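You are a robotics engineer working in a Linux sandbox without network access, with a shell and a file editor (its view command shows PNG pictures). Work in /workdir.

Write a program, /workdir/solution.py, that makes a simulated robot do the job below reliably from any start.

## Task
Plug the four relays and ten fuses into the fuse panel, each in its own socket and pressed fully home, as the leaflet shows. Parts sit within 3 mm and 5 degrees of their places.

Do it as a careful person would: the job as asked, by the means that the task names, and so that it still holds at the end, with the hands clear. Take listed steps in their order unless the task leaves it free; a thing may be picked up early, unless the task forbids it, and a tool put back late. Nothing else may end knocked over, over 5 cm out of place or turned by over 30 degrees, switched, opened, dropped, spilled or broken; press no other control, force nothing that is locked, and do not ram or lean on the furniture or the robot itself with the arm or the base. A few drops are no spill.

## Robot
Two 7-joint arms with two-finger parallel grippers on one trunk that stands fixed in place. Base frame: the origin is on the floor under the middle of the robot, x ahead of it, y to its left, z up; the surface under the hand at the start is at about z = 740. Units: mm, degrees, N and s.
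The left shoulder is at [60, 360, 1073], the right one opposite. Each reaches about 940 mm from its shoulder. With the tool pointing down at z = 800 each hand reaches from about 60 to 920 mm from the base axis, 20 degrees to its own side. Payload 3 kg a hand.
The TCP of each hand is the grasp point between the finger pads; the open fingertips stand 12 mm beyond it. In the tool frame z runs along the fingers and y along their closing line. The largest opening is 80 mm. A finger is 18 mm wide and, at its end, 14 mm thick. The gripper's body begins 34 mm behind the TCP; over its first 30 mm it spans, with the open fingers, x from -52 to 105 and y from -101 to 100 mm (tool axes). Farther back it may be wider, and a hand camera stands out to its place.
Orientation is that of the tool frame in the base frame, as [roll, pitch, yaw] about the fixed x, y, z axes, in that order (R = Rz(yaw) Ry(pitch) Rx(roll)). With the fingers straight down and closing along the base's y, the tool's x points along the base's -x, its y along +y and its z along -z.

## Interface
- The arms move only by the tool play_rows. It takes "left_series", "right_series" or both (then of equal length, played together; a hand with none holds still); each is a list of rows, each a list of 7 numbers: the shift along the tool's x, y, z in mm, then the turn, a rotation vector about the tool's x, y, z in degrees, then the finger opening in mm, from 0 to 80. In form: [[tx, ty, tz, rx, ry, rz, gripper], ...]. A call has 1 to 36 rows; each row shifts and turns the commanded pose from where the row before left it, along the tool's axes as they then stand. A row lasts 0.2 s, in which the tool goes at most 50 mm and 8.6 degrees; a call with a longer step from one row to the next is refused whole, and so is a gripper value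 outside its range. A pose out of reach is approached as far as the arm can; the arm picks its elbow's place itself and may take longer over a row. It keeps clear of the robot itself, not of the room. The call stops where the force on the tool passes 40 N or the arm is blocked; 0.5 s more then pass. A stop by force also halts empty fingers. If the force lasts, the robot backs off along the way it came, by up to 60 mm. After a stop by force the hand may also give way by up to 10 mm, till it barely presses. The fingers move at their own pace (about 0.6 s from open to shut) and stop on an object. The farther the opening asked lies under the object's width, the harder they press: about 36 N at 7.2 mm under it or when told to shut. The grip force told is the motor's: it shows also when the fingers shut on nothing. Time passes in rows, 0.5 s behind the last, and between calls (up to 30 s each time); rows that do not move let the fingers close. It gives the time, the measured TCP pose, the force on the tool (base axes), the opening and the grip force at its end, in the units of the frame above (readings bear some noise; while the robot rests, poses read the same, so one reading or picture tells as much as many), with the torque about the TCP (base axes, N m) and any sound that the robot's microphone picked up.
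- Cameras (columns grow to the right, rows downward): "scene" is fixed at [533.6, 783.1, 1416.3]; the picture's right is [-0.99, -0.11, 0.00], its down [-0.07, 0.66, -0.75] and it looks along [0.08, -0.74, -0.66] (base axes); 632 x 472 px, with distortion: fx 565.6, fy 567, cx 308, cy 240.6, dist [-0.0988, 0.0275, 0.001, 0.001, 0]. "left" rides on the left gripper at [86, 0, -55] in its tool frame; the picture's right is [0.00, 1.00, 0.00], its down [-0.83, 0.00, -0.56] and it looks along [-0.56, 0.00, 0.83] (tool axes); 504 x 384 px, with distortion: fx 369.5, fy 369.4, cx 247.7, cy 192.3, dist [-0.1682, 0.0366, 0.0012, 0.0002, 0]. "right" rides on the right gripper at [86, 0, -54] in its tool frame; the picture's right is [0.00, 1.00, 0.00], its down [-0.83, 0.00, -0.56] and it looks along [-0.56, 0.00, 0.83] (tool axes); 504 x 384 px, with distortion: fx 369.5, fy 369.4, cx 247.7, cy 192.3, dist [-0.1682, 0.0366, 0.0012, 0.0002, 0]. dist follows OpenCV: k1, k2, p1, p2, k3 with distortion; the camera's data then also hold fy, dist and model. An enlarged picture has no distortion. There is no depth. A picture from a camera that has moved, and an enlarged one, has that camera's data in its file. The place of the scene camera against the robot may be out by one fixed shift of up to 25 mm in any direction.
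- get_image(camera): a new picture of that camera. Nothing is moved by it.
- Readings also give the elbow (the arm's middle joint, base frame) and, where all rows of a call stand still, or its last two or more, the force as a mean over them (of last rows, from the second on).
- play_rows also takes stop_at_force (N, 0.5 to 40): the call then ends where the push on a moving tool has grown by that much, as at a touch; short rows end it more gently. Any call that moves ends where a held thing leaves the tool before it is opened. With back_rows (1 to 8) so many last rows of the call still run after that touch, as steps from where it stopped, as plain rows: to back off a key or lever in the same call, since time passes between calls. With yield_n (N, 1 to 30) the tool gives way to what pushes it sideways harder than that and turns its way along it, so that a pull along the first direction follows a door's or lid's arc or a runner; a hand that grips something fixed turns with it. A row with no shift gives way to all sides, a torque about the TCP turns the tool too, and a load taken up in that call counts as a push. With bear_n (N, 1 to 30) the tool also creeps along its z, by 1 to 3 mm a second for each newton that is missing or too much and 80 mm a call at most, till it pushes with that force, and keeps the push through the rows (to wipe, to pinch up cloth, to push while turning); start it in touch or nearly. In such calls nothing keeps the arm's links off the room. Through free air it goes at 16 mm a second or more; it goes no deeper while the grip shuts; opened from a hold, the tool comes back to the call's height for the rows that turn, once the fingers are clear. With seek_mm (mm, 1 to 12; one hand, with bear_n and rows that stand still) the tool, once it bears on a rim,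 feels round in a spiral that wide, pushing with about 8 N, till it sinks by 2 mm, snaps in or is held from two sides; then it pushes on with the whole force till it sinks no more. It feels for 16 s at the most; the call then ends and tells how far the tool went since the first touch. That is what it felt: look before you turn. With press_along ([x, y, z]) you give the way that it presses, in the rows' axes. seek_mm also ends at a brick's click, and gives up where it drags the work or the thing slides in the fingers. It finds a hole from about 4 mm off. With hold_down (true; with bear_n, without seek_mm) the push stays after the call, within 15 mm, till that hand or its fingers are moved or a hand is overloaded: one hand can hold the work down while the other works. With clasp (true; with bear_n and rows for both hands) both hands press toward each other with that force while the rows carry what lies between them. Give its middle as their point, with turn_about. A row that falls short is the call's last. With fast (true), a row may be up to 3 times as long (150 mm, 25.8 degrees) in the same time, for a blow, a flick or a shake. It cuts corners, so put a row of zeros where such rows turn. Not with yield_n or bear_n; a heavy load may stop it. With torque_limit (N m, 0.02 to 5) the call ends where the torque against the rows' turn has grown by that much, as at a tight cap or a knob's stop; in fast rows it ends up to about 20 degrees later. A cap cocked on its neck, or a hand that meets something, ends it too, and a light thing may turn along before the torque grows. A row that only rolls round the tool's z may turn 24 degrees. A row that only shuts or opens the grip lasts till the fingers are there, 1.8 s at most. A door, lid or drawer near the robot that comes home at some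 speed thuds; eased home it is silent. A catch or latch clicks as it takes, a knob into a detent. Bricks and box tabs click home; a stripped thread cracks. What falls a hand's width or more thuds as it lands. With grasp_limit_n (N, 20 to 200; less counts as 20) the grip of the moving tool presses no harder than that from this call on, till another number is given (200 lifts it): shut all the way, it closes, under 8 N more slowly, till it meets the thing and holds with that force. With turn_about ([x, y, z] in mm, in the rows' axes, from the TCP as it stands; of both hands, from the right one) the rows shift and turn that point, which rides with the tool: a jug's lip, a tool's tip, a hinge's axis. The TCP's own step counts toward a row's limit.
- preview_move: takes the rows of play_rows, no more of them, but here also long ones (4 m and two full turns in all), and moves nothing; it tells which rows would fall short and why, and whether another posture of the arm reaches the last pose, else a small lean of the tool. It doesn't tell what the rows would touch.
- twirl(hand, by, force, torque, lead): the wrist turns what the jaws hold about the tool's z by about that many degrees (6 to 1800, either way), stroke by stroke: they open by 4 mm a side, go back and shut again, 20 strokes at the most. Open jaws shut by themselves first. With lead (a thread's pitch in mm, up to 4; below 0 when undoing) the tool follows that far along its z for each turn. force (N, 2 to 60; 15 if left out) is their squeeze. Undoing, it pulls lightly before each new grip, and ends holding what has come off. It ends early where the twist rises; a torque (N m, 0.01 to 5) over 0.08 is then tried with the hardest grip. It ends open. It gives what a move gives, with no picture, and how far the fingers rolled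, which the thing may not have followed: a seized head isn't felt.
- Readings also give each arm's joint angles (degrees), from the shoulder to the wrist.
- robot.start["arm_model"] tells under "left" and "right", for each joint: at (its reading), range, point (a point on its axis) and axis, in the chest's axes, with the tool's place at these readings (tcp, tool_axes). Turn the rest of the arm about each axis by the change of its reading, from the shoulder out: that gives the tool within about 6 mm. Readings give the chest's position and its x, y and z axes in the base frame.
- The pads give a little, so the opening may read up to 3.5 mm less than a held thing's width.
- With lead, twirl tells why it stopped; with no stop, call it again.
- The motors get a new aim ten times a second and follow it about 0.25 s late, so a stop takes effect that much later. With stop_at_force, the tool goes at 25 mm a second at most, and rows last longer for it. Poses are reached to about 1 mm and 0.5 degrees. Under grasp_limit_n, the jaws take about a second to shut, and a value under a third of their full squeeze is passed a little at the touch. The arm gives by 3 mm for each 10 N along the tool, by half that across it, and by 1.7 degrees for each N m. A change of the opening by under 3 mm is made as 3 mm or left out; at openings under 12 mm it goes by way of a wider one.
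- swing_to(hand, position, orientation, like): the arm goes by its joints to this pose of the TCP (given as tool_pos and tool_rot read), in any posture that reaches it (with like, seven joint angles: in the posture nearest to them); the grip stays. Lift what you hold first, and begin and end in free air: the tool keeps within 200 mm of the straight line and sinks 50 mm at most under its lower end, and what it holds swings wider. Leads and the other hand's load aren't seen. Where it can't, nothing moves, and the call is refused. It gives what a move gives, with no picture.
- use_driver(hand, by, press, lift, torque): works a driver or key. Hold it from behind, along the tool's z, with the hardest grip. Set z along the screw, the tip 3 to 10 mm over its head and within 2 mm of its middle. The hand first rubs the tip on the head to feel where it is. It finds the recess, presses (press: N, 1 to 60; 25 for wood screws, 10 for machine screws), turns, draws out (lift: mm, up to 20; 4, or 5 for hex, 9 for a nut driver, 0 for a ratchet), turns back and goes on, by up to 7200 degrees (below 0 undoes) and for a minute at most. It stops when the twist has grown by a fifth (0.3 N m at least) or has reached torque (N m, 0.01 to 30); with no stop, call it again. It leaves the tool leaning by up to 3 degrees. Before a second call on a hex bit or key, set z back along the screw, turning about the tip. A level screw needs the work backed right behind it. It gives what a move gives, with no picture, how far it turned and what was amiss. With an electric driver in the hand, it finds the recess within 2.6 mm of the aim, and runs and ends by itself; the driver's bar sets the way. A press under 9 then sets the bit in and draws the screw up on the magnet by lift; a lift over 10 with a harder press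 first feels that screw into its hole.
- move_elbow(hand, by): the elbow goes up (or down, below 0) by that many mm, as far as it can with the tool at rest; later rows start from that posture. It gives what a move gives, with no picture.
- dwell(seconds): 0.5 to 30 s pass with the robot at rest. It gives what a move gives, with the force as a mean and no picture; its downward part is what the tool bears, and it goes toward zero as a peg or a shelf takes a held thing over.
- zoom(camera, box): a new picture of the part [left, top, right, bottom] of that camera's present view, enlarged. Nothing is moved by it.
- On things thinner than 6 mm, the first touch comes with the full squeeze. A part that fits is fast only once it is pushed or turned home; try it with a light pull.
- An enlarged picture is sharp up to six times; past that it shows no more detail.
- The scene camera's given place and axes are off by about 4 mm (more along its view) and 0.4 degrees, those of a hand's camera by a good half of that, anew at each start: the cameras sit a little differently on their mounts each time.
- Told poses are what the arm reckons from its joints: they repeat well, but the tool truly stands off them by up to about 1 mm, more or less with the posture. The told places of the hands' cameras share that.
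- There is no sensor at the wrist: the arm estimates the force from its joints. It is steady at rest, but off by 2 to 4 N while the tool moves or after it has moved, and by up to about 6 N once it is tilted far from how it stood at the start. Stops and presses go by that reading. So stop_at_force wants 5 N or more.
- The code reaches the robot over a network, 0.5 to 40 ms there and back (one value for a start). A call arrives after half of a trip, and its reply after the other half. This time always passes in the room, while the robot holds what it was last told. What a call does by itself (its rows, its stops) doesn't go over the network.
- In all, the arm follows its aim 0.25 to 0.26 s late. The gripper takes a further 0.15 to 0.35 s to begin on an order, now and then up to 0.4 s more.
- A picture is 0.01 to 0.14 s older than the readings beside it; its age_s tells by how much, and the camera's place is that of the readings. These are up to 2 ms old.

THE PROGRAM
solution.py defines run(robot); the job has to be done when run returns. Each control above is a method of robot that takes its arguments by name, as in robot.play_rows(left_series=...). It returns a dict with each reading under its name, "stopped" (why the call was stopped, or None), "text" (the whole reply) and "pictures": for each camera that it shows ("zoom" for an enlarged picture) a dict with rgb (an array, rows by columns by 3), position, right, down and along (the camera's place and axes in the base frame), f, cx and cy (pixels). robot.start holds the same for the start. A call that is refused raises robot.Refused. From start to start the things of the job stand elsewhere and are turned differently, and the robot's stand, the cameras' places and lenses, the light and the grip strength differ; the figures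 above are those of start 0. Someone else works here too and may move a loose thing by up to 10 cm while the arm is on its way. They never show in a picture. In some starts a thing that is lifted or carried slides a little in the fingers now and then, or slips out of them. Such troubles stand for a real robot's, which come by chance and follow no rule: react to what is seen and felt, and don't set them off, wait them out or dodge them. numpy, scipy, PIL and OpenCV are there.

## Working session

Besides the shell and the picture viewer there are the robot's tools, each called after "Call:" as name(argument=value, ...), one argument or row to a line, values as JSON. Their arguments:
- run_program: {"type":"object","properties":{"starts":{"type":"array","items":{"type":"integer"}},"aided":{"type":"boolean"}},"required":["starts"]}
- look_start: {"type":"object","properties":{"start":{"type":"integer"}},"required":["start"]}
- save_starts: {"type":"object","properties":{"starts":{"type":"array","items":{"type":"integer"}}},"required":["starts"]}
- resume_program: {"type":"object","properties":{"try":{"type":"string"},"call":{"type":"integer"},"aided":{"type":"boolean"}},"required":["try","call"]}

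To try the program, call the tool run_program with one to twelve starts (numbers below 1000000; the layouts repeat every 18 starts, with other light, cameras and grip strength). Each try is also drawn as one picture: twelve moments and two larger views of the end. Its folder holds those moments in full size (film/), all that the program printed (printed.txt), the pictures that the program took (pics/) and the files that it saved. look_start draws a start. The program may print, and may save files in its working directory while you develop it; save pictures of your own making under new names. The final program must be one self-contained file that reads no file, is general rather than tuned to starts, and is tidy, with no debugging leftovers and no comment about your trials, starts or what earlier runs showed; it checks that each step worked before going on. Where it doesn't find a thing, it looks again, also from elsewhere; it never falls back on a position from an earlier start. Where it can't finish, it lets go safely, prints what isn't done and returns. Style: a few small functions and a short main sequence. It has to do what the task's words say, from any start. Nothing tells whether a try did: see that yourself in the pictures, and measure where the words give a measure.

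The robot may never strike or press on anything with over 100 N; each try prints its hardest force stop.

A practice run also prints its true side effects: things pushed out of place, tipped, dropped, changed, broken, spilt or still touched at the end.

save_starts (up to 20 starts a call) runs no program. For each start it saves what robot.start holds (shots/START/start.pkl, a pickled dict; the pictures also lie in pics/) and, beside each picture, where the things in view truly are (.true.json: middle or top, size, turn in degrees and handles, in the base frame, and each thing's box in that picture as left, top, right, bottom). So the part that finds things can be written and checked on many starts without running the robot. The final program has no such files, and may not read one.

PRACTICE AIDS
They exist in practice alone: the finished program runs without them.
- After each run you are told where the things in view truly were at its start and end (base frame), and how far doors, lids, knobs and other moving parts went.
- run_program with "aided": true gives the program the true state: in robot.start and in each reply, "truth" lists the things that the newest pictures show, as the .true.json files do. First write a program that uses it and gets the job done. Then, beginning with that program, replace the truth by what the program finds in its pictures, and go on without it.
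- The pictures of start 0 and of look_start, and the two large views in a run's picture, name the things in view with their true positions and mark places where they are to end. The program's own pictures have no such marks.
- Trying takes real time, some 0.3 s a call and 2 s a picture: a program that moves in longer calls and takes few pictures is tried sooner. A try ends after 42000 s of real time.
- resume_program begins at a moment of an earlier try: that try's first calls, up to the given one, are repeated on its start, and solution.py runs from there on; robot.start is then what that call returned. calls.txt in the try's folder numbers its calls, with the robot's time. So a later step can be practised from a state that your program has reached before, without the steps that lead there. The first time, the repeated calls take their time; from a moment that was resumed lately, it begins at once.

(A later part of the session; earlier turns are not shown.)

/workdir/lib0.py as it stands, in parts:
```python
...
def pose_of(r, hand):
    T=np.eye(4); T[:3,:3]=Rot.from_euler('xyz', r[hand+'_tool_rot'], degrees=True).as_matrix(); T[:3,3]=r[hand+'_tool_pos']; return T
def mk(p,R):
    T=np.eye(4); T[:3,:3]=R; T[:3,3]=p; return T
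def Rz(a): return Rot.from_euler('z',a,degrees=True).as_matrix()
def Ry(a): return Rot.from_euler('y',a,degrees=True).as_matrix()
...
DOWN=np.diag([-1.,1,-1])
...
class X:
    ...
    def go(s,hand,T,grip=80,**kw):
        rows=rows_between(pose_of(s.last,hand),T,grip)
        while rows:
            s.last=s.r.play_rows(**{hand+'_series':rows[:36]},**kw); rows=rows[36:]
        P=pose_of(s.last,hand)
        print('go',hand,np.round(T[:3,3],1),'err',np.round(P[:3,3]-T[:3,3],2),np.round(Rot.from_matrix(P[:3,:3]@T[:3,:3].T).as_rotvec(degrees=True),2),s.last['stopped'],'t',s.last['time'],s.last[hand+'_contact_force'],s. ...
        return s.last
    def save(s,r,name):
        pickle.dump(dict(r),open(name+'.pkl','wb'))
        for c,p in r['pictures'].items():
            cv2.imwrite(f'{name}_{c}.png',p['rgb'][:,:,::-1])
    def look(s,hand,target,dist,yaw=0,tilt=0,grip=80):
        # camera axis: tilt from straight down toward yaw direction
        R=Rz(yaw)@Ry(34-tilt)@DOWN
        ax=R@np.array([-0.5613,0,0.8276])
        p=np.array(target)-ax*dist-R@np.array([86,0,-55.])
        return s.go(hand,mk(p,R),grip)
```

Call:
run_program(
  starts=[0],
)

```text
start 0: the program ran to its end; ended at 6 s after 15 calls; force stops 0; side effects: none; picture: runs/003_start0/film.png
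truly, at the start (base frame, mm): black relay middle [799.0, 147.0, 754.0], turned 16.0 degrees; green relay middle [582.0, 173.0, 754.0], turned -17.0 degrees; grey relay middle [800.0, 264.0, 754.0], turned -69.0 degrees; yellow relay middle [722.0, 368.0, 754.0], turned 51.0 degrees; blue maxi fuse middle [608.0, 19.0, 750.0], turned -173.0 degrees; orange maxi fuse middle [802.0, -407.0, 744.0], turned 120.0 degrees; green maxi fuse middle [769.0, -99.0, 750.0], turned 3.0 degrees; red maxi fuse middle [760.0, -202.0, 744.0], turned -86.0 degrees; yellow blade fuse middle [812.0, -257.0, 743.0], turned -83.0 degrees; red blade fuse middle [488.0, -173.0, 743.0], turned -33.0 degrees; green blade fuse middle [590.0, -202.0, 743.0], turned 147.0 degrees; brown blade fuse middle [823.0, -164.0, 743.0], turned -107.0 degrees; blue blade fuse middle [473.0, -237.0, 743.0], turned -102.0 degrees; purple blade fuse middle [598.0, -167.0, 743.0], turned -118.0 degrees; fuse holder middle [685.0, -275.0, 749.0], turned -90.0 degrees; relay holder middle [685.0, 255.0, 749.0], turned -90.0 degrees
truly, at the end (base frame, mm): black relay middle [799.0, 147.0, 754.0], turned 16.0 degrees; green relay middle [582.0, 173.0, 754.0], turned -17.0 degrees; grey relay middle [800.0, 264.0, 754.0], turned -69.0 degrees; yellow relay middle [722.0, 368.0, 754.0], turned 51.0 degrees; blue maxi fuse middle [608.0, 19.0, 750.0], turned -173.0 degrees; orange maxi fuse middle [802.0, -407.0, 744.0], turned 120.0 degrees; green maxi fuse middle [769.0, -99.0, 750.0], turned 3.0 degrees; red maxi fuse middle [760.0, -202.0, 744.0], turned -86.0 degrees; yellow blade fuse middle [812.0, -257.0, 743.0], turned -83.0 degrees; brown blade fuse middle [823.0, -164.0, 743.0], turned -107.0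 degrees; blue blade fuse middle [473.0, -237.0, 743.0], turned -102.0 degrees; relay holder middle [685.0, 255.0, 749.0], turned -90.0 degrees; leaflet middle [987.0, 59.0, 873.0], turned -97.0 degrees; fuse holder middle [685.0, -275.0, 749.0], turned -90.0 degrees
orce: [0.2, 0.0, 0.5]
right_wrist_torque: [-0.04, 0.02, -0.01]
right_grip_width: 80.0
right_grip_force: 0.1
right_joint angles: [7.1, 10.7, 4.8, 116.0, -1.1, 53.3, 12.4]
right_elbow: [197.8, -336.2, 1367.9]
left joints allow a turn about the tool's z of: [200.0, -120.0]
chest position: [0.1, -0.3, 1073.1]
chest axes: [[1.0, 0.0001, -0.0002], [-0.0001, 1.0, 0.0002], [0.0002, -0.0002, 1.0]]
['stopped', 'text', 'time', 'left_tool_pos', 'left_tool_rot', 'left_contact_force', 'left_wrist_torque', 'left_grip_width', 'left_grip_force', 'left_joint angles', 'left_elbow', 'right_tool_pos', 'right_tool_rot', 'right_contact_force', 'right_wrist_torque', 'right_grip_width', 'right_grip_force', 'right_joint angles', 'right_elbow', "left joints allow a turn about the tool's z of", 'chest position', 'chest axes', 'pictures']
go right [ 724.7  -10.  1016.3] err [-25.   -62.    -4.81] [-0.1  -9.1  -0.15] None t 3.5 [-1.1, 0.8, -0.3] [18.2, 60.9, 9.8, 30.1, 1.7, 112.2, 25.2] []
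taken
['stopped', 'text', 'taken', 'pictures']
1.23 times; it has an f, cx and cy of its own 0.38227391242980957
{'position': array([ 644.8,  -72.4, 1096.5]), 'right': array([ 3.6e-03,  1.0e+00, -5.0e-04]), 'down': array([ 0.9867, -0.0035,  0.1626]), 'along': array([ 0.1625, -0.001 , -0.9867]), 'f': 455.9, 'cx': 248.6, 'cy': 195.0, 'age_s': 0.023, 'rgb': (383, 504, 3)}
0.35235071182250977 2.03 times; it has an f, cx and cy of its own
{'position': array([ 645. ,  -72.5, 1096.4]), 'right': array([ 3.7e-03,  1.0e+00, -4.0e-04]), 'down': array([ 0.9867, -0.0036,  0.1625]), 'along': array([ 1.625e-01, -9.000e-04, -9.867e-01]), 'f': 749.1, 'cx': 417.8, 'cy': 196.6, 'age_s': 0.04, 'rgb': (383, 504, 3)}
0.39597320556640625 2.02 times; it has an f, cx and cy of its own
{'position': array([ 645.1,  -72.5, 1096.3]), 'right': array([ 3.8e-03,  1.0e+00, -4.0e-04]), 'down': array([ 0.9867, -0.0037,  0.1624]), 'along': array([ 1.624e-01, -9.000e-04, -9.867e-01]), 'f': 748.0, 'cx': 76.4, 'cy': 196.7, 'age_s': 0.023, 'rgb': (383, 504, 3)}
0.35410022735595703 5.95 times; it has an f, cx and cy of its own
{'position': array([ 645. ,  -72.6, 1096.3]), 'right': array([ 3.8e-03,  1.0e+00, -3.0e-04]), 'down': array([ 0.9867, -0.0037,  0.1625]), 'along': array([ 1.625e-01, -9.000e-04, -9.867e-01]), 'f': 2198.9, 'cx': 286.3, 'cy': 253.2, 'age_s': 0.049, 'rgb': (383, 504, 3)}
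go right [ 677.1   10.  1067.3] err [ 0.35 -0.9  -0.04] [ 0.09 -0.   -0.06] None t 5.9 [-0.7, -0.2, -0.9] [30.1, 20.2, 3.1, 98.8, -23.0, 40.9, 47.7] []
```

```bash
cd /workdir; ls -R runs/003_start0; cat runs/003_start0/printed.txt | head -30; cat runs/003_start0/calls.txt; cd runs/003_start0; python3 -c "
import cv2,numpy as np,glob
def L(n): 
    f=glob.glob('**/'+n,recursive=True)[0]; return cv2.resize(cv2.imread(f),(504,384))
cv2.imwrite('/workdir/tmp/v.png',np.vstack([np.hstack([L('a_right.png'),L('a1_zoom.png'),L('a20_zoom.png')]),np.hstack([L('a21_zoom.png'),L('a22_zoom.png'),L('b_right.png')])]))
cv2.imwrite('/workdir/tmp/v2.png',np.vstack([np.hstack([L(f'b{i}{j}_zoom.png') for i in (2,1,0)])[::1] for j in (1,0)])[:, :])
cv2.imwrite('/workdir/tmp/v2.png',np.vstack([np.hstack([L(f'b{i}{j}_zoom.png') for i in (0,1,2)]) for j in (0,1)])[::-1,::-1])
"
```

```text
runs/003_start0:
a.pkl
a1.pkl
a1_zoom.png
a20.pkl
a20_zoom.png
a21.pkl
a21_zoom.png
a22.pkl
a22_zoom.png
a_right.png
b.pkl
b00.pkl
b00_zoom.png
b01.pkl
b01_zoom.png
b10.pkl
b10_zoom.png
b11.pkl
b11_zoom.png
b20.pkl
b20_zoom.png
b21.pkl
b21_zoom.png
b_right.png
calls.txt
film
film.png
pics
printed.txt
solution.py

runs/003_start0/film:
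00_0s.png
01_0s.png
02_0s.png
03_6s.png
04_6s.png
05_6s.png
06_6s.png
07_6s.png
08_6s.png
09_6s.png
10_6s.png
11_6s.png

runs/003_start0/pics:
000_left.json
000_left.png
000_right.json
000_right.png
000_scene.json
000_scene.png
003_right.json
003_right.png
004_zoom.json
004_zoom.png
005_zoom.json
005_zoom.png
006_zoom.json
006_zoom.png
007_zoom.json
007_zoom.png
010_right.json
010_right.png
011_zoom.json
011_zoom.png
012_zoom.json
012_zoom.png
013_zoom.json
013_zoom.png
014_zoom.json
014_zoom.png
015_zoom.json
015_zoom.png
016_zoom.json
016_zoom.png
go left [ 560.  400. 1050.] err [-0.4  0.3 -0.2] [-0.2 -0.   0.1] None t 1.2 [0.4, -1.0, -0.3] [-1.7, -6.6, -2.9, 129.5, -0.1, 57.0, -4.5] []
time: 1.2
left_tool_pos: [559.6, 400.3, 1049.8]
left_tool_rot: [-179.8, 0.0, -179.9]
left_contact_force: [0.4, -1.0, -0.3]
left_wrist_torque: [0.05, 0.04, 0.08]
left_grip_width: 80.0
left_grip_force: 0.0
left_joint angles: [-1.7, -6.6, -2.9, 129.5, -0.1, 57.0, -4.5]
left_elbow: [106.0, 366.2, 1396.1]
right_tool_pos: [633.3, -241.7, 997.8]
right_tool_rot: [180.0, 0.0, -179.9]
right_contact_force: [0.2, 0.0, 0.5]
right_wrist_torque: [-0.04, 0.02, -0.01]
right_grip_width: 80.0
right_grip_force: 0.1
right_joint angles: [7.1, 10.7, 4.8, 116.0, -1.1, 53.3, 12.4]
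right_elbow: [197.8, -336.2, 1367.9]
left joints allow a turn about the tool's z of: [200.0, -120.0]
chest position: [0.1, -0.3, 1073.1]
chest axes: [[1.0, 0.0001, -0.0002], [-0.0001, 1.0, 0.0002], [0.0002, -0.0002, 1.0]]
['stopped', 'text', 'time', 'left_tool_pos', 'left_tool_rot', 'left_contact_force', 'left_wrist_torque', 'left_grip_width', 'left_grip_force', 'left_joint angles', 'left_elbow', 'right_tool_pos', 'right_tool_rot', 'right_contact_force', 'right_wrist_torque', 'right_grip_width', 'right_grip_force', 'right_joint angles', 'right_elbow', "left joints allow a turn about the tool's z of", 'chest position', 'chest axes', 'pictures']
go right [ 724.7  -10.  1016.3] err [-25.   -62.    -4.81] [-0.1  -9.1  -0.15] None t 3.5 [-1.1, 0.8, -0.3] [18.2, 60.9, 9.8, 30.1, 1.7, 112.2, 25.2] []
taken
['stopped', 'text', 'taken', 'pictures']
1.23 times; it has an f, cx and cy of its own 0.38227391242980957
{'position': array([ 644.8,  -72.4, 1096.5]), 'right': array([ 3.6e-03,  1.0e+00, -5.0e-04]), 'down': array([ 0.9867, -0.0035,  0.1626]), 'along': array([ 0.1625, -0.001 , -0.9867]), 'f': 455.9, 'cx': 248.6, 'cy': 195.0, 'age_s': 0.023, 'rgb': (383, 504, 3)}
0.35235071182250977 2.03 times; it has an f, cx and cy of its own
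{'position': array([ 645. ,  -72.5, 1096.4]), 'right': array([ 3.7e-03,  1.0e+00, -4.0e-04]), 'down': array([ 0.9867, -0.0036,  0.1625]), 'along': array([ 1.625e-01, -9.000e-04, -9.867e-01]), 'f': 749.1, 'cx': 417.8, 'cy': 196.6, 'age_s': 0.04, 'rgb': (383, 504, 3)}
0.39597320556640625 2.02 times; it has an f, cx and cy of its own
1 1.2 s play_rows
2 3.5 s play_rows
3 3.6 s get_image
4 3.6 s zoom
5 3.7 s zoom
6 3.7 s zoom
7 3.8 s zoom
8 5.9 s play_rows
9 5.9 s get_image
10 6.0 s zoom
11 6.0 s zoom
12 6.1 s zoom
13 6.1 s zoom
14 6.2 s zoom
15 6.2 s zoom
```

View /workdir/tmp/v.png

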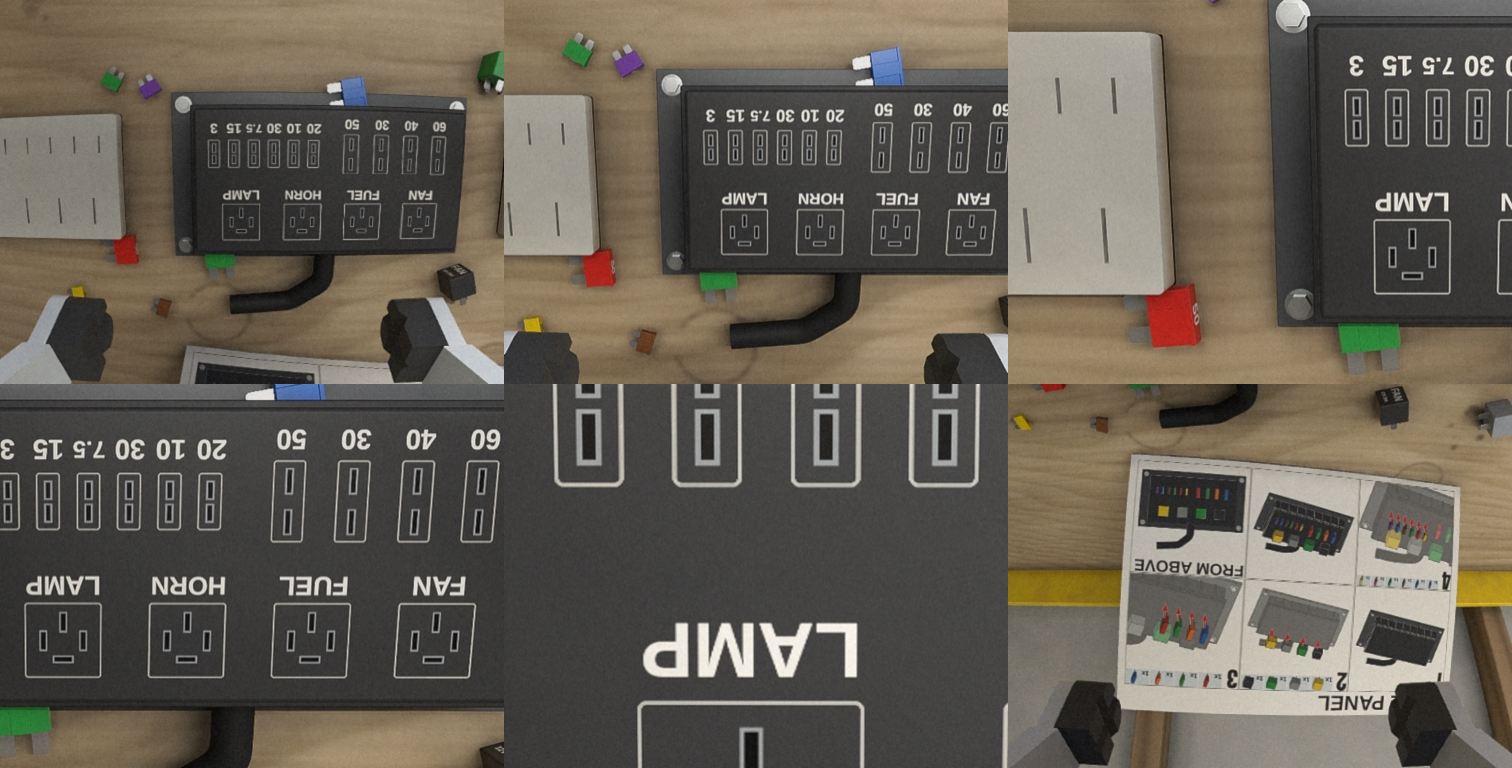

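View /workdir/tmp/v2.png

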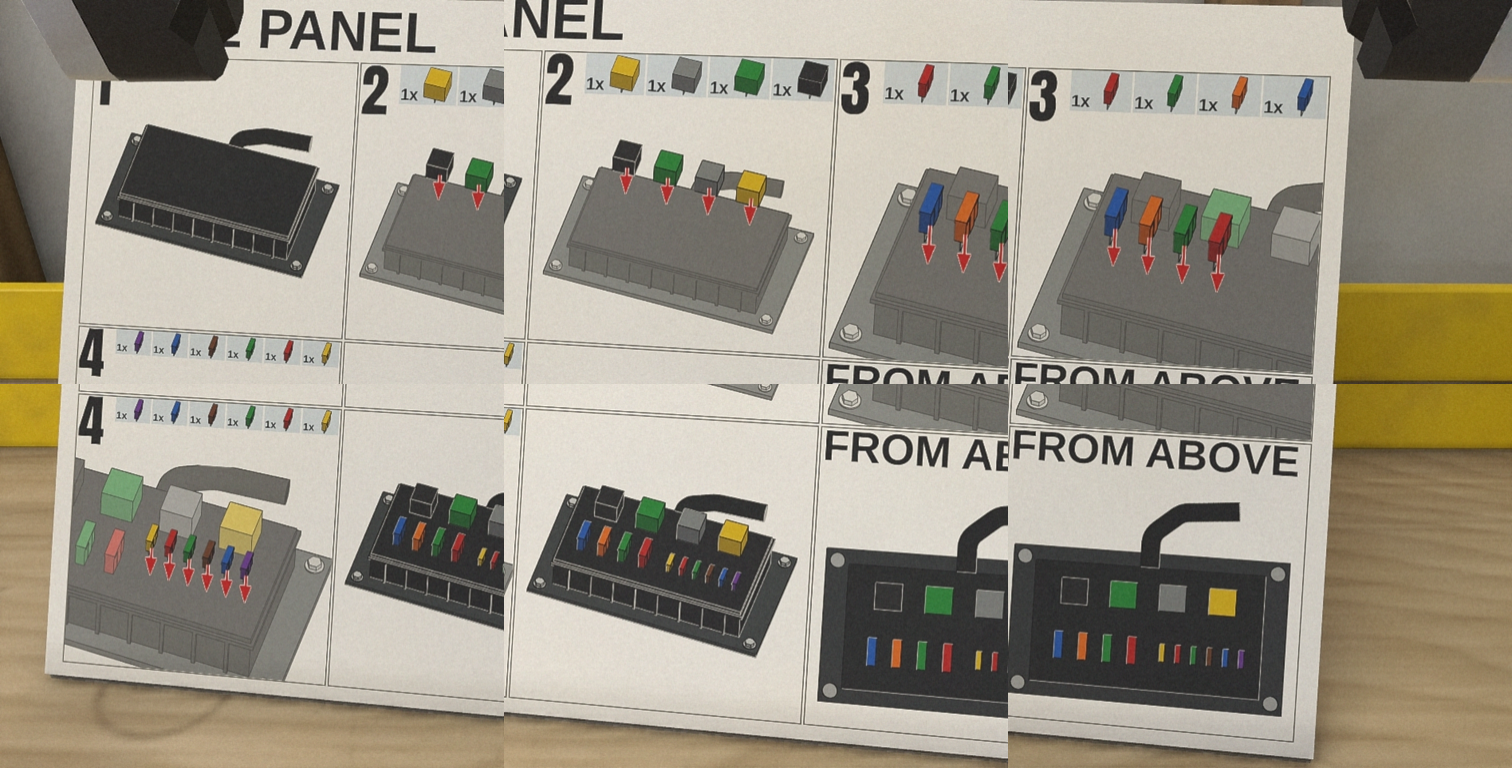

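```bash
cd /workdir; cat >> lib0.py <<'E'
    def shot(s,cam,name,target=None,zoom=None):
        if zoom is None:
            r=s.r.get_image(camera=cam); r=dict(r); r['state']={k:v for k,v in s.last.items() if k!='pictures'}; s.save(r,name); return r
        T=pose_of(s.last,cam)
        pc=np.array([[0,1,0],[-0.8276,0,-0.5613],[-0.5613,0,0.8276]])@(T[:3,:3].T@(np.array(target)-T[:3,3])-[86,0,-55])
        x,y=pc[:2]/pc[2]; k=1-0.1682*(x*x+y*y)+0.0366*(x*x+y*y)**2
        u,v=247.7+369.5*x*k,192.3+369.5*y*k
        w,h=252/zoom,192/zoom
        u=min(max(u,w),504-w); v=min(max(v,h),384-h)
        r=dict(s.r.zoom(camera=cam,box=[int(u-w),int(v-h),int(u+w),int(v+h)])); r['state']={k:v for k,v in s.last.items() if k!='pictures'}; s.save(r,name); return r
E
cat lib0.py > solution.py; cat >> solution.py <<'E'
def run(robot):
    x=X(robot)
    P=np.array([560,60,1000.])
    x.go('left',mk(P,DOWN),20)
    x.look('right',P+[0,0,50],420,yaw=90,tilt=90)
    x.shot('right','g0'); x.shot('right','g1',P+[0,0,50],1.6); x.shot('right','g2',P,6)
    x.go('left',mk(P,Rz(-90)@DOWN),20)
    x.shot('right','g3',P+[0,0,50],1.6); x.shot('right','g4',P,4)
    x.go('left',mk(P,Rz(90)@DOWN),20)
    x.shot('right','g5',P+[0,0,50],1.6); x.shot('right','g6',P,4)
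    x.go('left',mk(P,Rz(90)@Ry(-60)@DOWN),60)
    x.shot('right','g7',P+[0,0,0],1.6); x.shot('right','g8',P,4)
    x.go('left',mk(P,Rz(90)@Ry(-0)@DOWN),60)
    x.go('left',mk(P,Rz(45)@Ry(-0)@DOWN),60)
    x.shot('right','g9',P,4)
    x.shot('left','g10')
    x.go('left',mk(P,Rz(0)@Ry(-0)@DOWN),19)
    x.go('left',mk(P,Rz(0)@Ry(-0)@DOWN),19)
    x.shot('left','g11')
E
```

```text
(no output)
```

Call:
run_program(
  starts=[0],
)

```text
start 0: the program ran to its end; ended at 23 s after 21 calls; force stops 0; side effects: none; picture: runs/004_start0/film.png
truly, at the start (base frame, mm): black relay middle [799.0, 147.0, 754.0], turned 16.0 degrees; green relay middle [582.0, 173.0, 754.0], turned -17.0 degrees; grey relay middle [800.0, 264.0, 754.0], turned -69.0 degrees; yellow relay middle [722.0, 368.0, 754.0], turned 51.0 degrees; blue maxi fuse middle [608.0, 19.0, 750.0], turned -173.0 degrees; orange maxi fuse middle [802.0, -407.0, 744.0], turned 120.0 degrees; green maxi fuse middle [769.0, -99.0, 750.0], turned 3.0 degrees; red maxi fuse middle [760.0, -202.0, 744.0], turned -86.0 degrees; yellow blade fuse middle [812.0, -257.0, 743.0], turned -83.0 degrees; red blade fuse middle [488.0, -173.0, 743.0], turned -33.0 degrees; green blade fuse middle [590.0, -202.0, 743.0], turned 147.0 degrees; brown blade fuse middle [823.0, -164.0, 743.0], turned -107.0 degrees; blue blade fuse middle [473.0, -237.0, 743.0], turned -102.0 degrees; purple blade fuse middle [598.0, -167.0, 743.0], turned -118.0 degrees; fuse holder middle [685.0, -275.0, 749.0], turned -90.0 degrees; relay holder middle [685.0, 255.0, 749.0], turned -90.0 degrees
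truly, at the end (base frame, mm): black relay middle [799.0, 147.0, 754.0], turned 16.0 degrees; green relay middle [582.0, 173.0, 754.0], turned -17.0 degrees; grey relay middle [800.0, 264.0, 754.0], turned -69.0 degrees; yellow relay middle [722.0, 368.0, 754.0], turned 51.0 degrees; blue maxi fuse middle [608.0, 19.0, 750.0], turned -173.0 degrees; orange maxi fuse middle [802.0, -407.0, 744.0], turned 120.0 degrees; green maxi fuse middle [769.0, -99.0, 750.0], turned 3.0 degrees; red maxi fuse middle [760.0, -202.0, 744.0], turned -86.0 degrees; yellow blade fuse middle [812.0, -257.0, 743.0], turned -83.0 degrees; green blade fuse middle [590.0, -202.0, 743.0], turned 147.0 degrees; brown blade fuse middle [823.0, -164.0, 743.0], turned -107.0 degrees; purple blade fuse middle [598.0, -167.0, 743.0], turned -118.0 degrees; relay holder middle [685.0, 255.0, 749.0], turned -90.0 degrees; fuse holder middle [685.0, -275.0, 749.0], turned -90.0 degrees
go left [ 560.   60. 1000.] err [ 0.2 -0.3  0.4] [0.1 0.1 0.3] None t 1.8 [-0.4, 0.3, 0.2] [18.0, 10.7, 13.5, 116.0, -3.1, 53.8, 33.4] []
go right [ 560.  -266.3 1089.5] err [-0.2  -0.09  0.43] [ 0.   -0.06  0.12] None t 4.9 [-0.4, 0.1, 0.9] [-1.4, -3.1, -5.4, 127.4, 57.5, 76.4, -122.5] []
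go left [ 560.   60. 1000.] err [0.2 0.1 0. ] [ 0.3 -0.2 -0.6] None t 8.0 [-0.4, -0.2, -0.5] [10.9, 11.0, 20.9, 116.2, -5.3, 53.6, -55.9] []
go left [ 560.   60. 1000.] err [-0.2 -0.6 -0.2] [-0.   0.   0.5] None t 14.1 [-0.5, -0.3, -0.3] [-39.4, 42.3, 81.8, 113.1, -46.0, 67.8, -208.5] []
go left [ 560.   60. 1000.] err [ 0.5  1.5 -0.2] [-0.2  -0.15 -0.16] None t 17.0 [-0.8, -1.7, 0.7] [11.2, 47.1, 49.4, 80.9, -63.0, 123.0, -208.3] []
go left [ 560.   60. 1000.] err [-1.  -0.8  0.4] [-0.1  0.  -0.2] None t 19.2 [0.8, -0.2, -0.2] [-39.8, 42.9, 82.4, 113.2, -46.5, 68.1, -208.8] []
go left [ 560.   60. 1000.] err [-0.5  0.2  0.4] [ 0.15  0.26 31.  ] None t 20.6 [-1.0, -0.2, 0.5] [-34.7, 92.3, 108.0, 109.7, -85.8, 107.8, -208.8] []
go left [ 560.   60. 1000.] err [-0.7  0.   0. ] [ 0.32  0.11 76.  ] None t 21.9 [0.6, -0.9, 0.6] [-32.6, 98.0, 111.5, 109.6, -90.4, 113.1, -208.6] []
go left [ 560.   60. 1000.] err [-0.6  0.   0. ] [ 0.32  0.11 76.  ] None t 22.6 [0.6, -0.9, 0.5] [-32.6, 98.0, 111.5, 109.6, -90.4, 113.1, -208.6] []
```

```bash
cd /workdir; cat > mont.py <<'E'
import sys,cv2,numpy as np
# usage: mont.py out ncols [WxH] files...
out=sys.argv[1]; nc=int(sys.argv[2]); fs=sys.argv[3:]; W,H=504,384
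if 'x' in fs[0] and fs[0].replace('x','').isdigit(): W,H=map(int,fs[0].split('x')); fs=fs[1:]
ims=[]
for f in fs:
    im=cv2.imread(f); s=min(W/im.shape[1],H/im.shape[0]); im=cv2.resize(im,None,fx=s,fy=s,interpolation=cv2.INTER_AREA)
    c=np.zeros((H,W,3),np.uint8); c[:im.shape[0],:im.shape[1]]=im[:H,:W]
    cv2.putText(c,f.split('/')[-1][:-4],(3,14),0,0.5,(0,0,255),1); ims.append(c)
while len(ims)%nc: ims.append(np.zeros((H,W,3),np.uint8))
cv2.imwrite(out,np.vstack([np.hstack(ims[i:i+nc]) for i in range(0,len(ims),nc)]))
E
D=$(ls -d runs/* | tail -1); python3 mont.py tmp/v.png 4 $(ls -v $D/g*.png)
```

```text
(no output)
```

View /workdir/tmp/v.png

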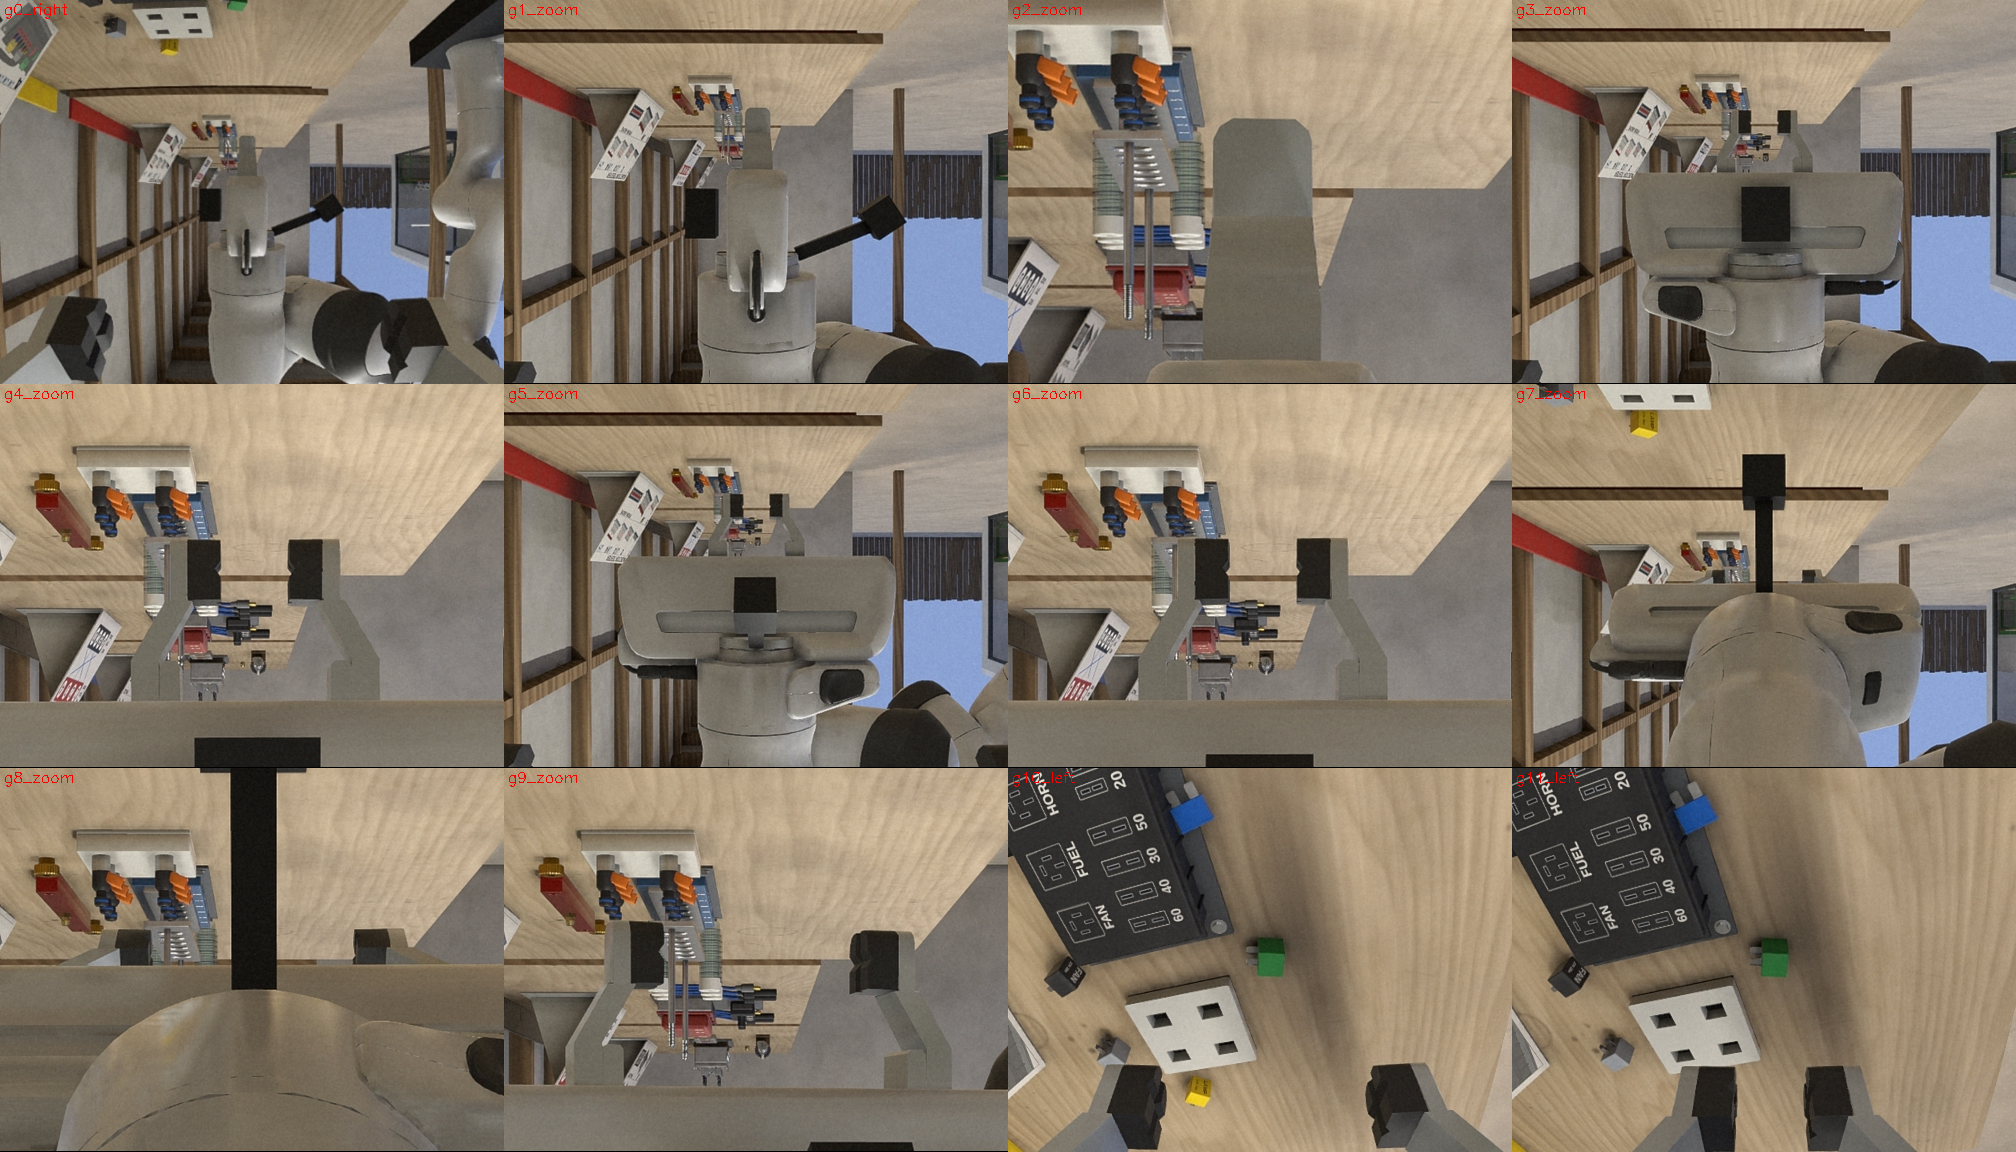

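```bash
cd /workdir; cat lib0.py > solution.py; cat >> solution.py <<'E'
def run(robot):
    x=X(robot)
    x.go('right',mk([450,-450,1050],DOWN))
    C=np.array([585,90,775.])
    k=0
    for yaw,tilt,d in [(0,10,300),(0,35,280),(-60,30,280),(-90,25,280),(0,55,300)]:
        x.look('left',C,d,yaw=yaw,tilt=tilt)
        x.shot('left',f'p{k}')
        if k==0:
            for i,dx in enumerate((-30,30)):
                for j,dy in enumerate((-85,-30,30,85)):
                    x.shot('left',f'q{i}{j}',C+[dx,dy,0],3.5)
        else:
            x.shot('left',f'p{k}a',C+[0,70,0],2);x.shot('left',f'p{k}b',C+[0,-70,0],2)
        k+=1
    # relay close-ups
    P=np.array([390,239,754.])
    for k,(yaw,tilt) in enumerate([(24,8),(24,55),(-66,55),(-21,45),(70,50)]):
        x.look('left',P,190,yaw=yaw,tilt=tilt); x.shot('left',f'r{k}',P,4)
    P=np.array([580,471,754.])
    for k,(yaw,tilt) in enumerate([(-33,8),(-33,60),(57,60),(-123,60)]):
        x.look('left',P,190,yaw=yaw,tilt=tilt); x.shot('left',f's{k}',P,4)
    x.go('left',mk([450,450,1050],DOWN))
    P=np.array([452,-292,744.])
    for k,(yaw,tilt) in enumerate([(11,8),(11,60),(-79,60),(101,60)]):
        x.look('right',P,190,yaw=yaw,tilt=tilt); x.shot('right',f'm{k}',P,5)
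    P=np.array([392,-83,743.])
    for k,(yaw,tilt) in enumerate([(-14,8),(-14,60),(-104,60),(76,60)]):
        x.look('right',P,160,yaw=yaw,tilt=tilt); x.shot('right',f'b{k}',P,6)
E
```

```text
(no output)
```

Call:
run_program(
  starts=[8],
)

```text
start 8: the program ran to its end; ended at 73 s after 62 calls; force stops 0; side effects: none; picture: runs/005_start8/film.png
truly, at the start (base frame, mm): black relay middle [580.0, 471.0, 754.0], turned 147.0 degrees; green relay middle [390.0, 239.0, 754.0], turned 24.0 degrees; grey relay middle [719.0, 278.0, 754.0], turned 79.0 degrees; yellow relay middle [690.0, 479.0, 754.0], turned -63.0 degrees; blue maxi fuse middle [706.0, -67.0, 744.0], turned 175.0 degrees; orange maxi fuse middle [743.0, -167.0, 744.0], turned -8.0 degrees; green maxi fuse middle [648.0, -290.0, 744.0], turned -157.0 degrees; red maxi fuse middle [452.0, -292.0, 744.0], turned 101.0 degrees; yellow blade fuse middle [666.0, -147.0, 743.0], turned 166.0 degrees; red blade fuse middle [392.0, -83.0, 743.0], turned -104.0 degrees; green blade fuse middle [459.0, -220.0, 743.0], turned -84.0 degrees; brown blade fuse middle [459.0, -49.0, 743.0], turned 66.0 degrees; purple blade fuse middle [417.0, 50.0, 743.0], turned -146.0 degrees; fuse holder middle [585.0, -175.0, 749.0], turned -90.0 degrees; relay holder middle [585.0, 355.0, 749.0], turned -90.0 degrees; leaflet middle [860.0, 213.0, 873.0], turned -89.0 degrees
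truly, at the end (base frame, mm): black relay middle [580.0, 471.0, 754.0], turned 147.0 degrees; green relay middle [390.0, 239.0, 754.0], turned 24.0 degrees; grey relay middle [719.0, 278.0, 754.0], turned 79.0 degrees; yellow relay middle [690.0, 479.0, 754.0], turned -63.0 degrees; blue maxi fuse middle [706.0, -67.0, 744.0], turned 175.0 degrees; orange maxi fuse middle [743.0, -167.0, 744.0], turned -8.0 degrees; green maxi fuse middle [648.0, -290.0, 744.0], turned -157.0 degrees; red maxi fuse middle [452.0, -292.0, 744.0], turned 101.0 degrees; yellow blade fuse middle [666.0, -147.0, 743.0], turned 166.0 degrees; red blade fuse middle [392.0, -83.0, 743.0], turned -104.0 degrees; green blade fuse middle [459.0, -220.0, 743.0], turned -84.0 degrees; brown blade fuse middle [459.0, -49.0, 743.0], turned 66.0 degrees; purple blade fuse middle [417.0, 50.0, 743.0], turned -146.0 degrees; fuse holder middle [585.0, -175.0, 749.0], turned -90.0 degrees; relay holder middle [585.0, 355.0, 749.0], turned -90.0 degrees
 [142.2, 39.4, -76.4, 168.5, 83.3, 17.0, 10.4] []
go left [367.3 290.1 842.1] err [ 0.04 -0.98 -0.35] [-0.14  0.55 -0.51] None t 22.6 [-0.1, -1.5, 0.0] [117.3, 47.1, -93.3, 168.1, 98.0, 59.9, -126.1] []
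go left [352.9 253.3 850.4] err [ 0.23 -0.15  0.17] [ 0.42 -0.27  0.6 ] None t 24.4 [-0.3, -0.6, 0.8] [137.1, 51.0, -90.0, 169.3, 93.2, 44.8, -57.5] []
go left [373.6 193.9 846.6] err [-0.27  0.33  0.01] [-0.03  0.21  0.05] None t 27.3 [0.8, -0.3, 1.5] [134.9, 64.6, -82.1, 155.7, 70.5, 54.9, 59.8] []
go left [602.  456.7 854.9] err [ 2.47 -2.2   0.05] [-0.13 -0.03 -0.66] None t 30.6 [1.4, -2.7, 1.9] [51.4, 55.6, -64.5, 108.4, 33.6, 68.8, -62.3] []
go left [526.8 505.5 836.8] err [-0.95 -0.42 -0.25] [-0.09 -0.3   0.04] None t 32.6 [-0.6, -1.4, 0.0] [36.1, 24.8, -53.1, 139.8, 86.8, 37.4, -122.5] []
go left [545.5 417.8 836.8] err [ 0.32  0.05 -0.35] [-0.24  0.37  0.29] None t 35.6 [-1.1, -0.2, 0.5] [72.4, 45.2, -61.2, 141.9, 62.7, 14.9, 18.1] []
go left [614.5 524.2 836.8] err [-25.42 -36.45   0.55] [-2.200e-01  2.000e-02 -6.471e+01] None t 39.4 [1.0, -1.5, 1.4] [51.4, 98.8, -92.2, 101.2, 75.5, 107.5, 118.6] []
go left [ 450.  450. 1050.] err [-1.2  0.2 -0.3] [-0.3 -0.2 -0.2] None t 44.3 [1.2, -1.7, 0.9] [98.5, 52.3, -120.4, 143.9, 45.3, 75.2, -50.0] []
go right [ 477.8 -287.   844.9] err [ 0.32 -0.31  0.15] [-0.09 -0.02 -0.26] None t 46.8 [-0.2, 0.1, -1.2] [9.5, 15.8, 0.5, 132.8, -0.7, 57.4, -0.2] []
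go right [ 389.8 -304.1  826.8] err [-0.69 -1.51  0.45] [-0.14 -0.23  0.21] None t 50.6 [0.9, -0.2, -1.3] [111.2, 31.6, -78.1, 163.7, 130.7, 23.7, -98.9] []
go right [ 439.9 -229.8  826.8] err [ 1.39  0.89 -0.65] [ 0.15  0.3  -0.23] None t 55.2 [-1.2, -2.1, 1.5] [115.2, 61.3, -73.3, 146.3, 56.5, 45.5, 72.3] []
go right [ 464.1 -354.2  826.8] err [-13.09  69.01  -0.25] [  0.27  -0.15 101.27] None t 58.0 [-0.2, 0.1, -0.4] [95.9, 98.7, -86.9, 130.9, 76.0, 107.1, 118.7] []
go right [421.6 -90.4 814.3] err [0.49 0.88 0.85] [ 0.35 -0.09  0.02] None t 62.3 [0.5, 0.1, -0.1] [103.1, 65.9, -76.3, 127.0, 76.1, 91.2, -4.0] []
go right [355.8 -74.  810.9] err [ 0.85 -0.24 -0.61] [-0.11 -0.07 -0.54] None t 65.1 [1.1, -1.4, 0.6] [130.0, 44.2, -58.1, 151.6, 70.2, 10.9, 24.6] []
go right [401.  -46.8 810.9] err [-1.24  0.45 -0.01] [-0.02 -0.09  0.24] None t 68.1 [0.1, -1.2, -0.1] [118.3, 67.6, -72.3, 123.5, 53.1, 72.4, 114.7] []
go right [ 383.  -119.2  810.9] err [0.04 0.35 1.19] [0.12 0.06 0.04] None t 73.3 [0.6, -1.6, -1.7] [119.7, 43.9, -74.8, 154.4, 110.7, 52.7, -121.4] []
```

```bash
cd /workdir; D=$(ls -d runs/* | tail -1); python3 mont.py tmp/v.png 4 $(ls -v $D/p[0-9]*_left.png $D/p[134]*_zoom.png $D/q0[03]*.png $D/q1[03]*.png);  python3 mont.py tmp/v2.png 4 $(ls -v $D/r[0-3]*.png $D/s[0-9]*.png $D/m*.png $D/b*.png)
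```

```text
(no output)
```

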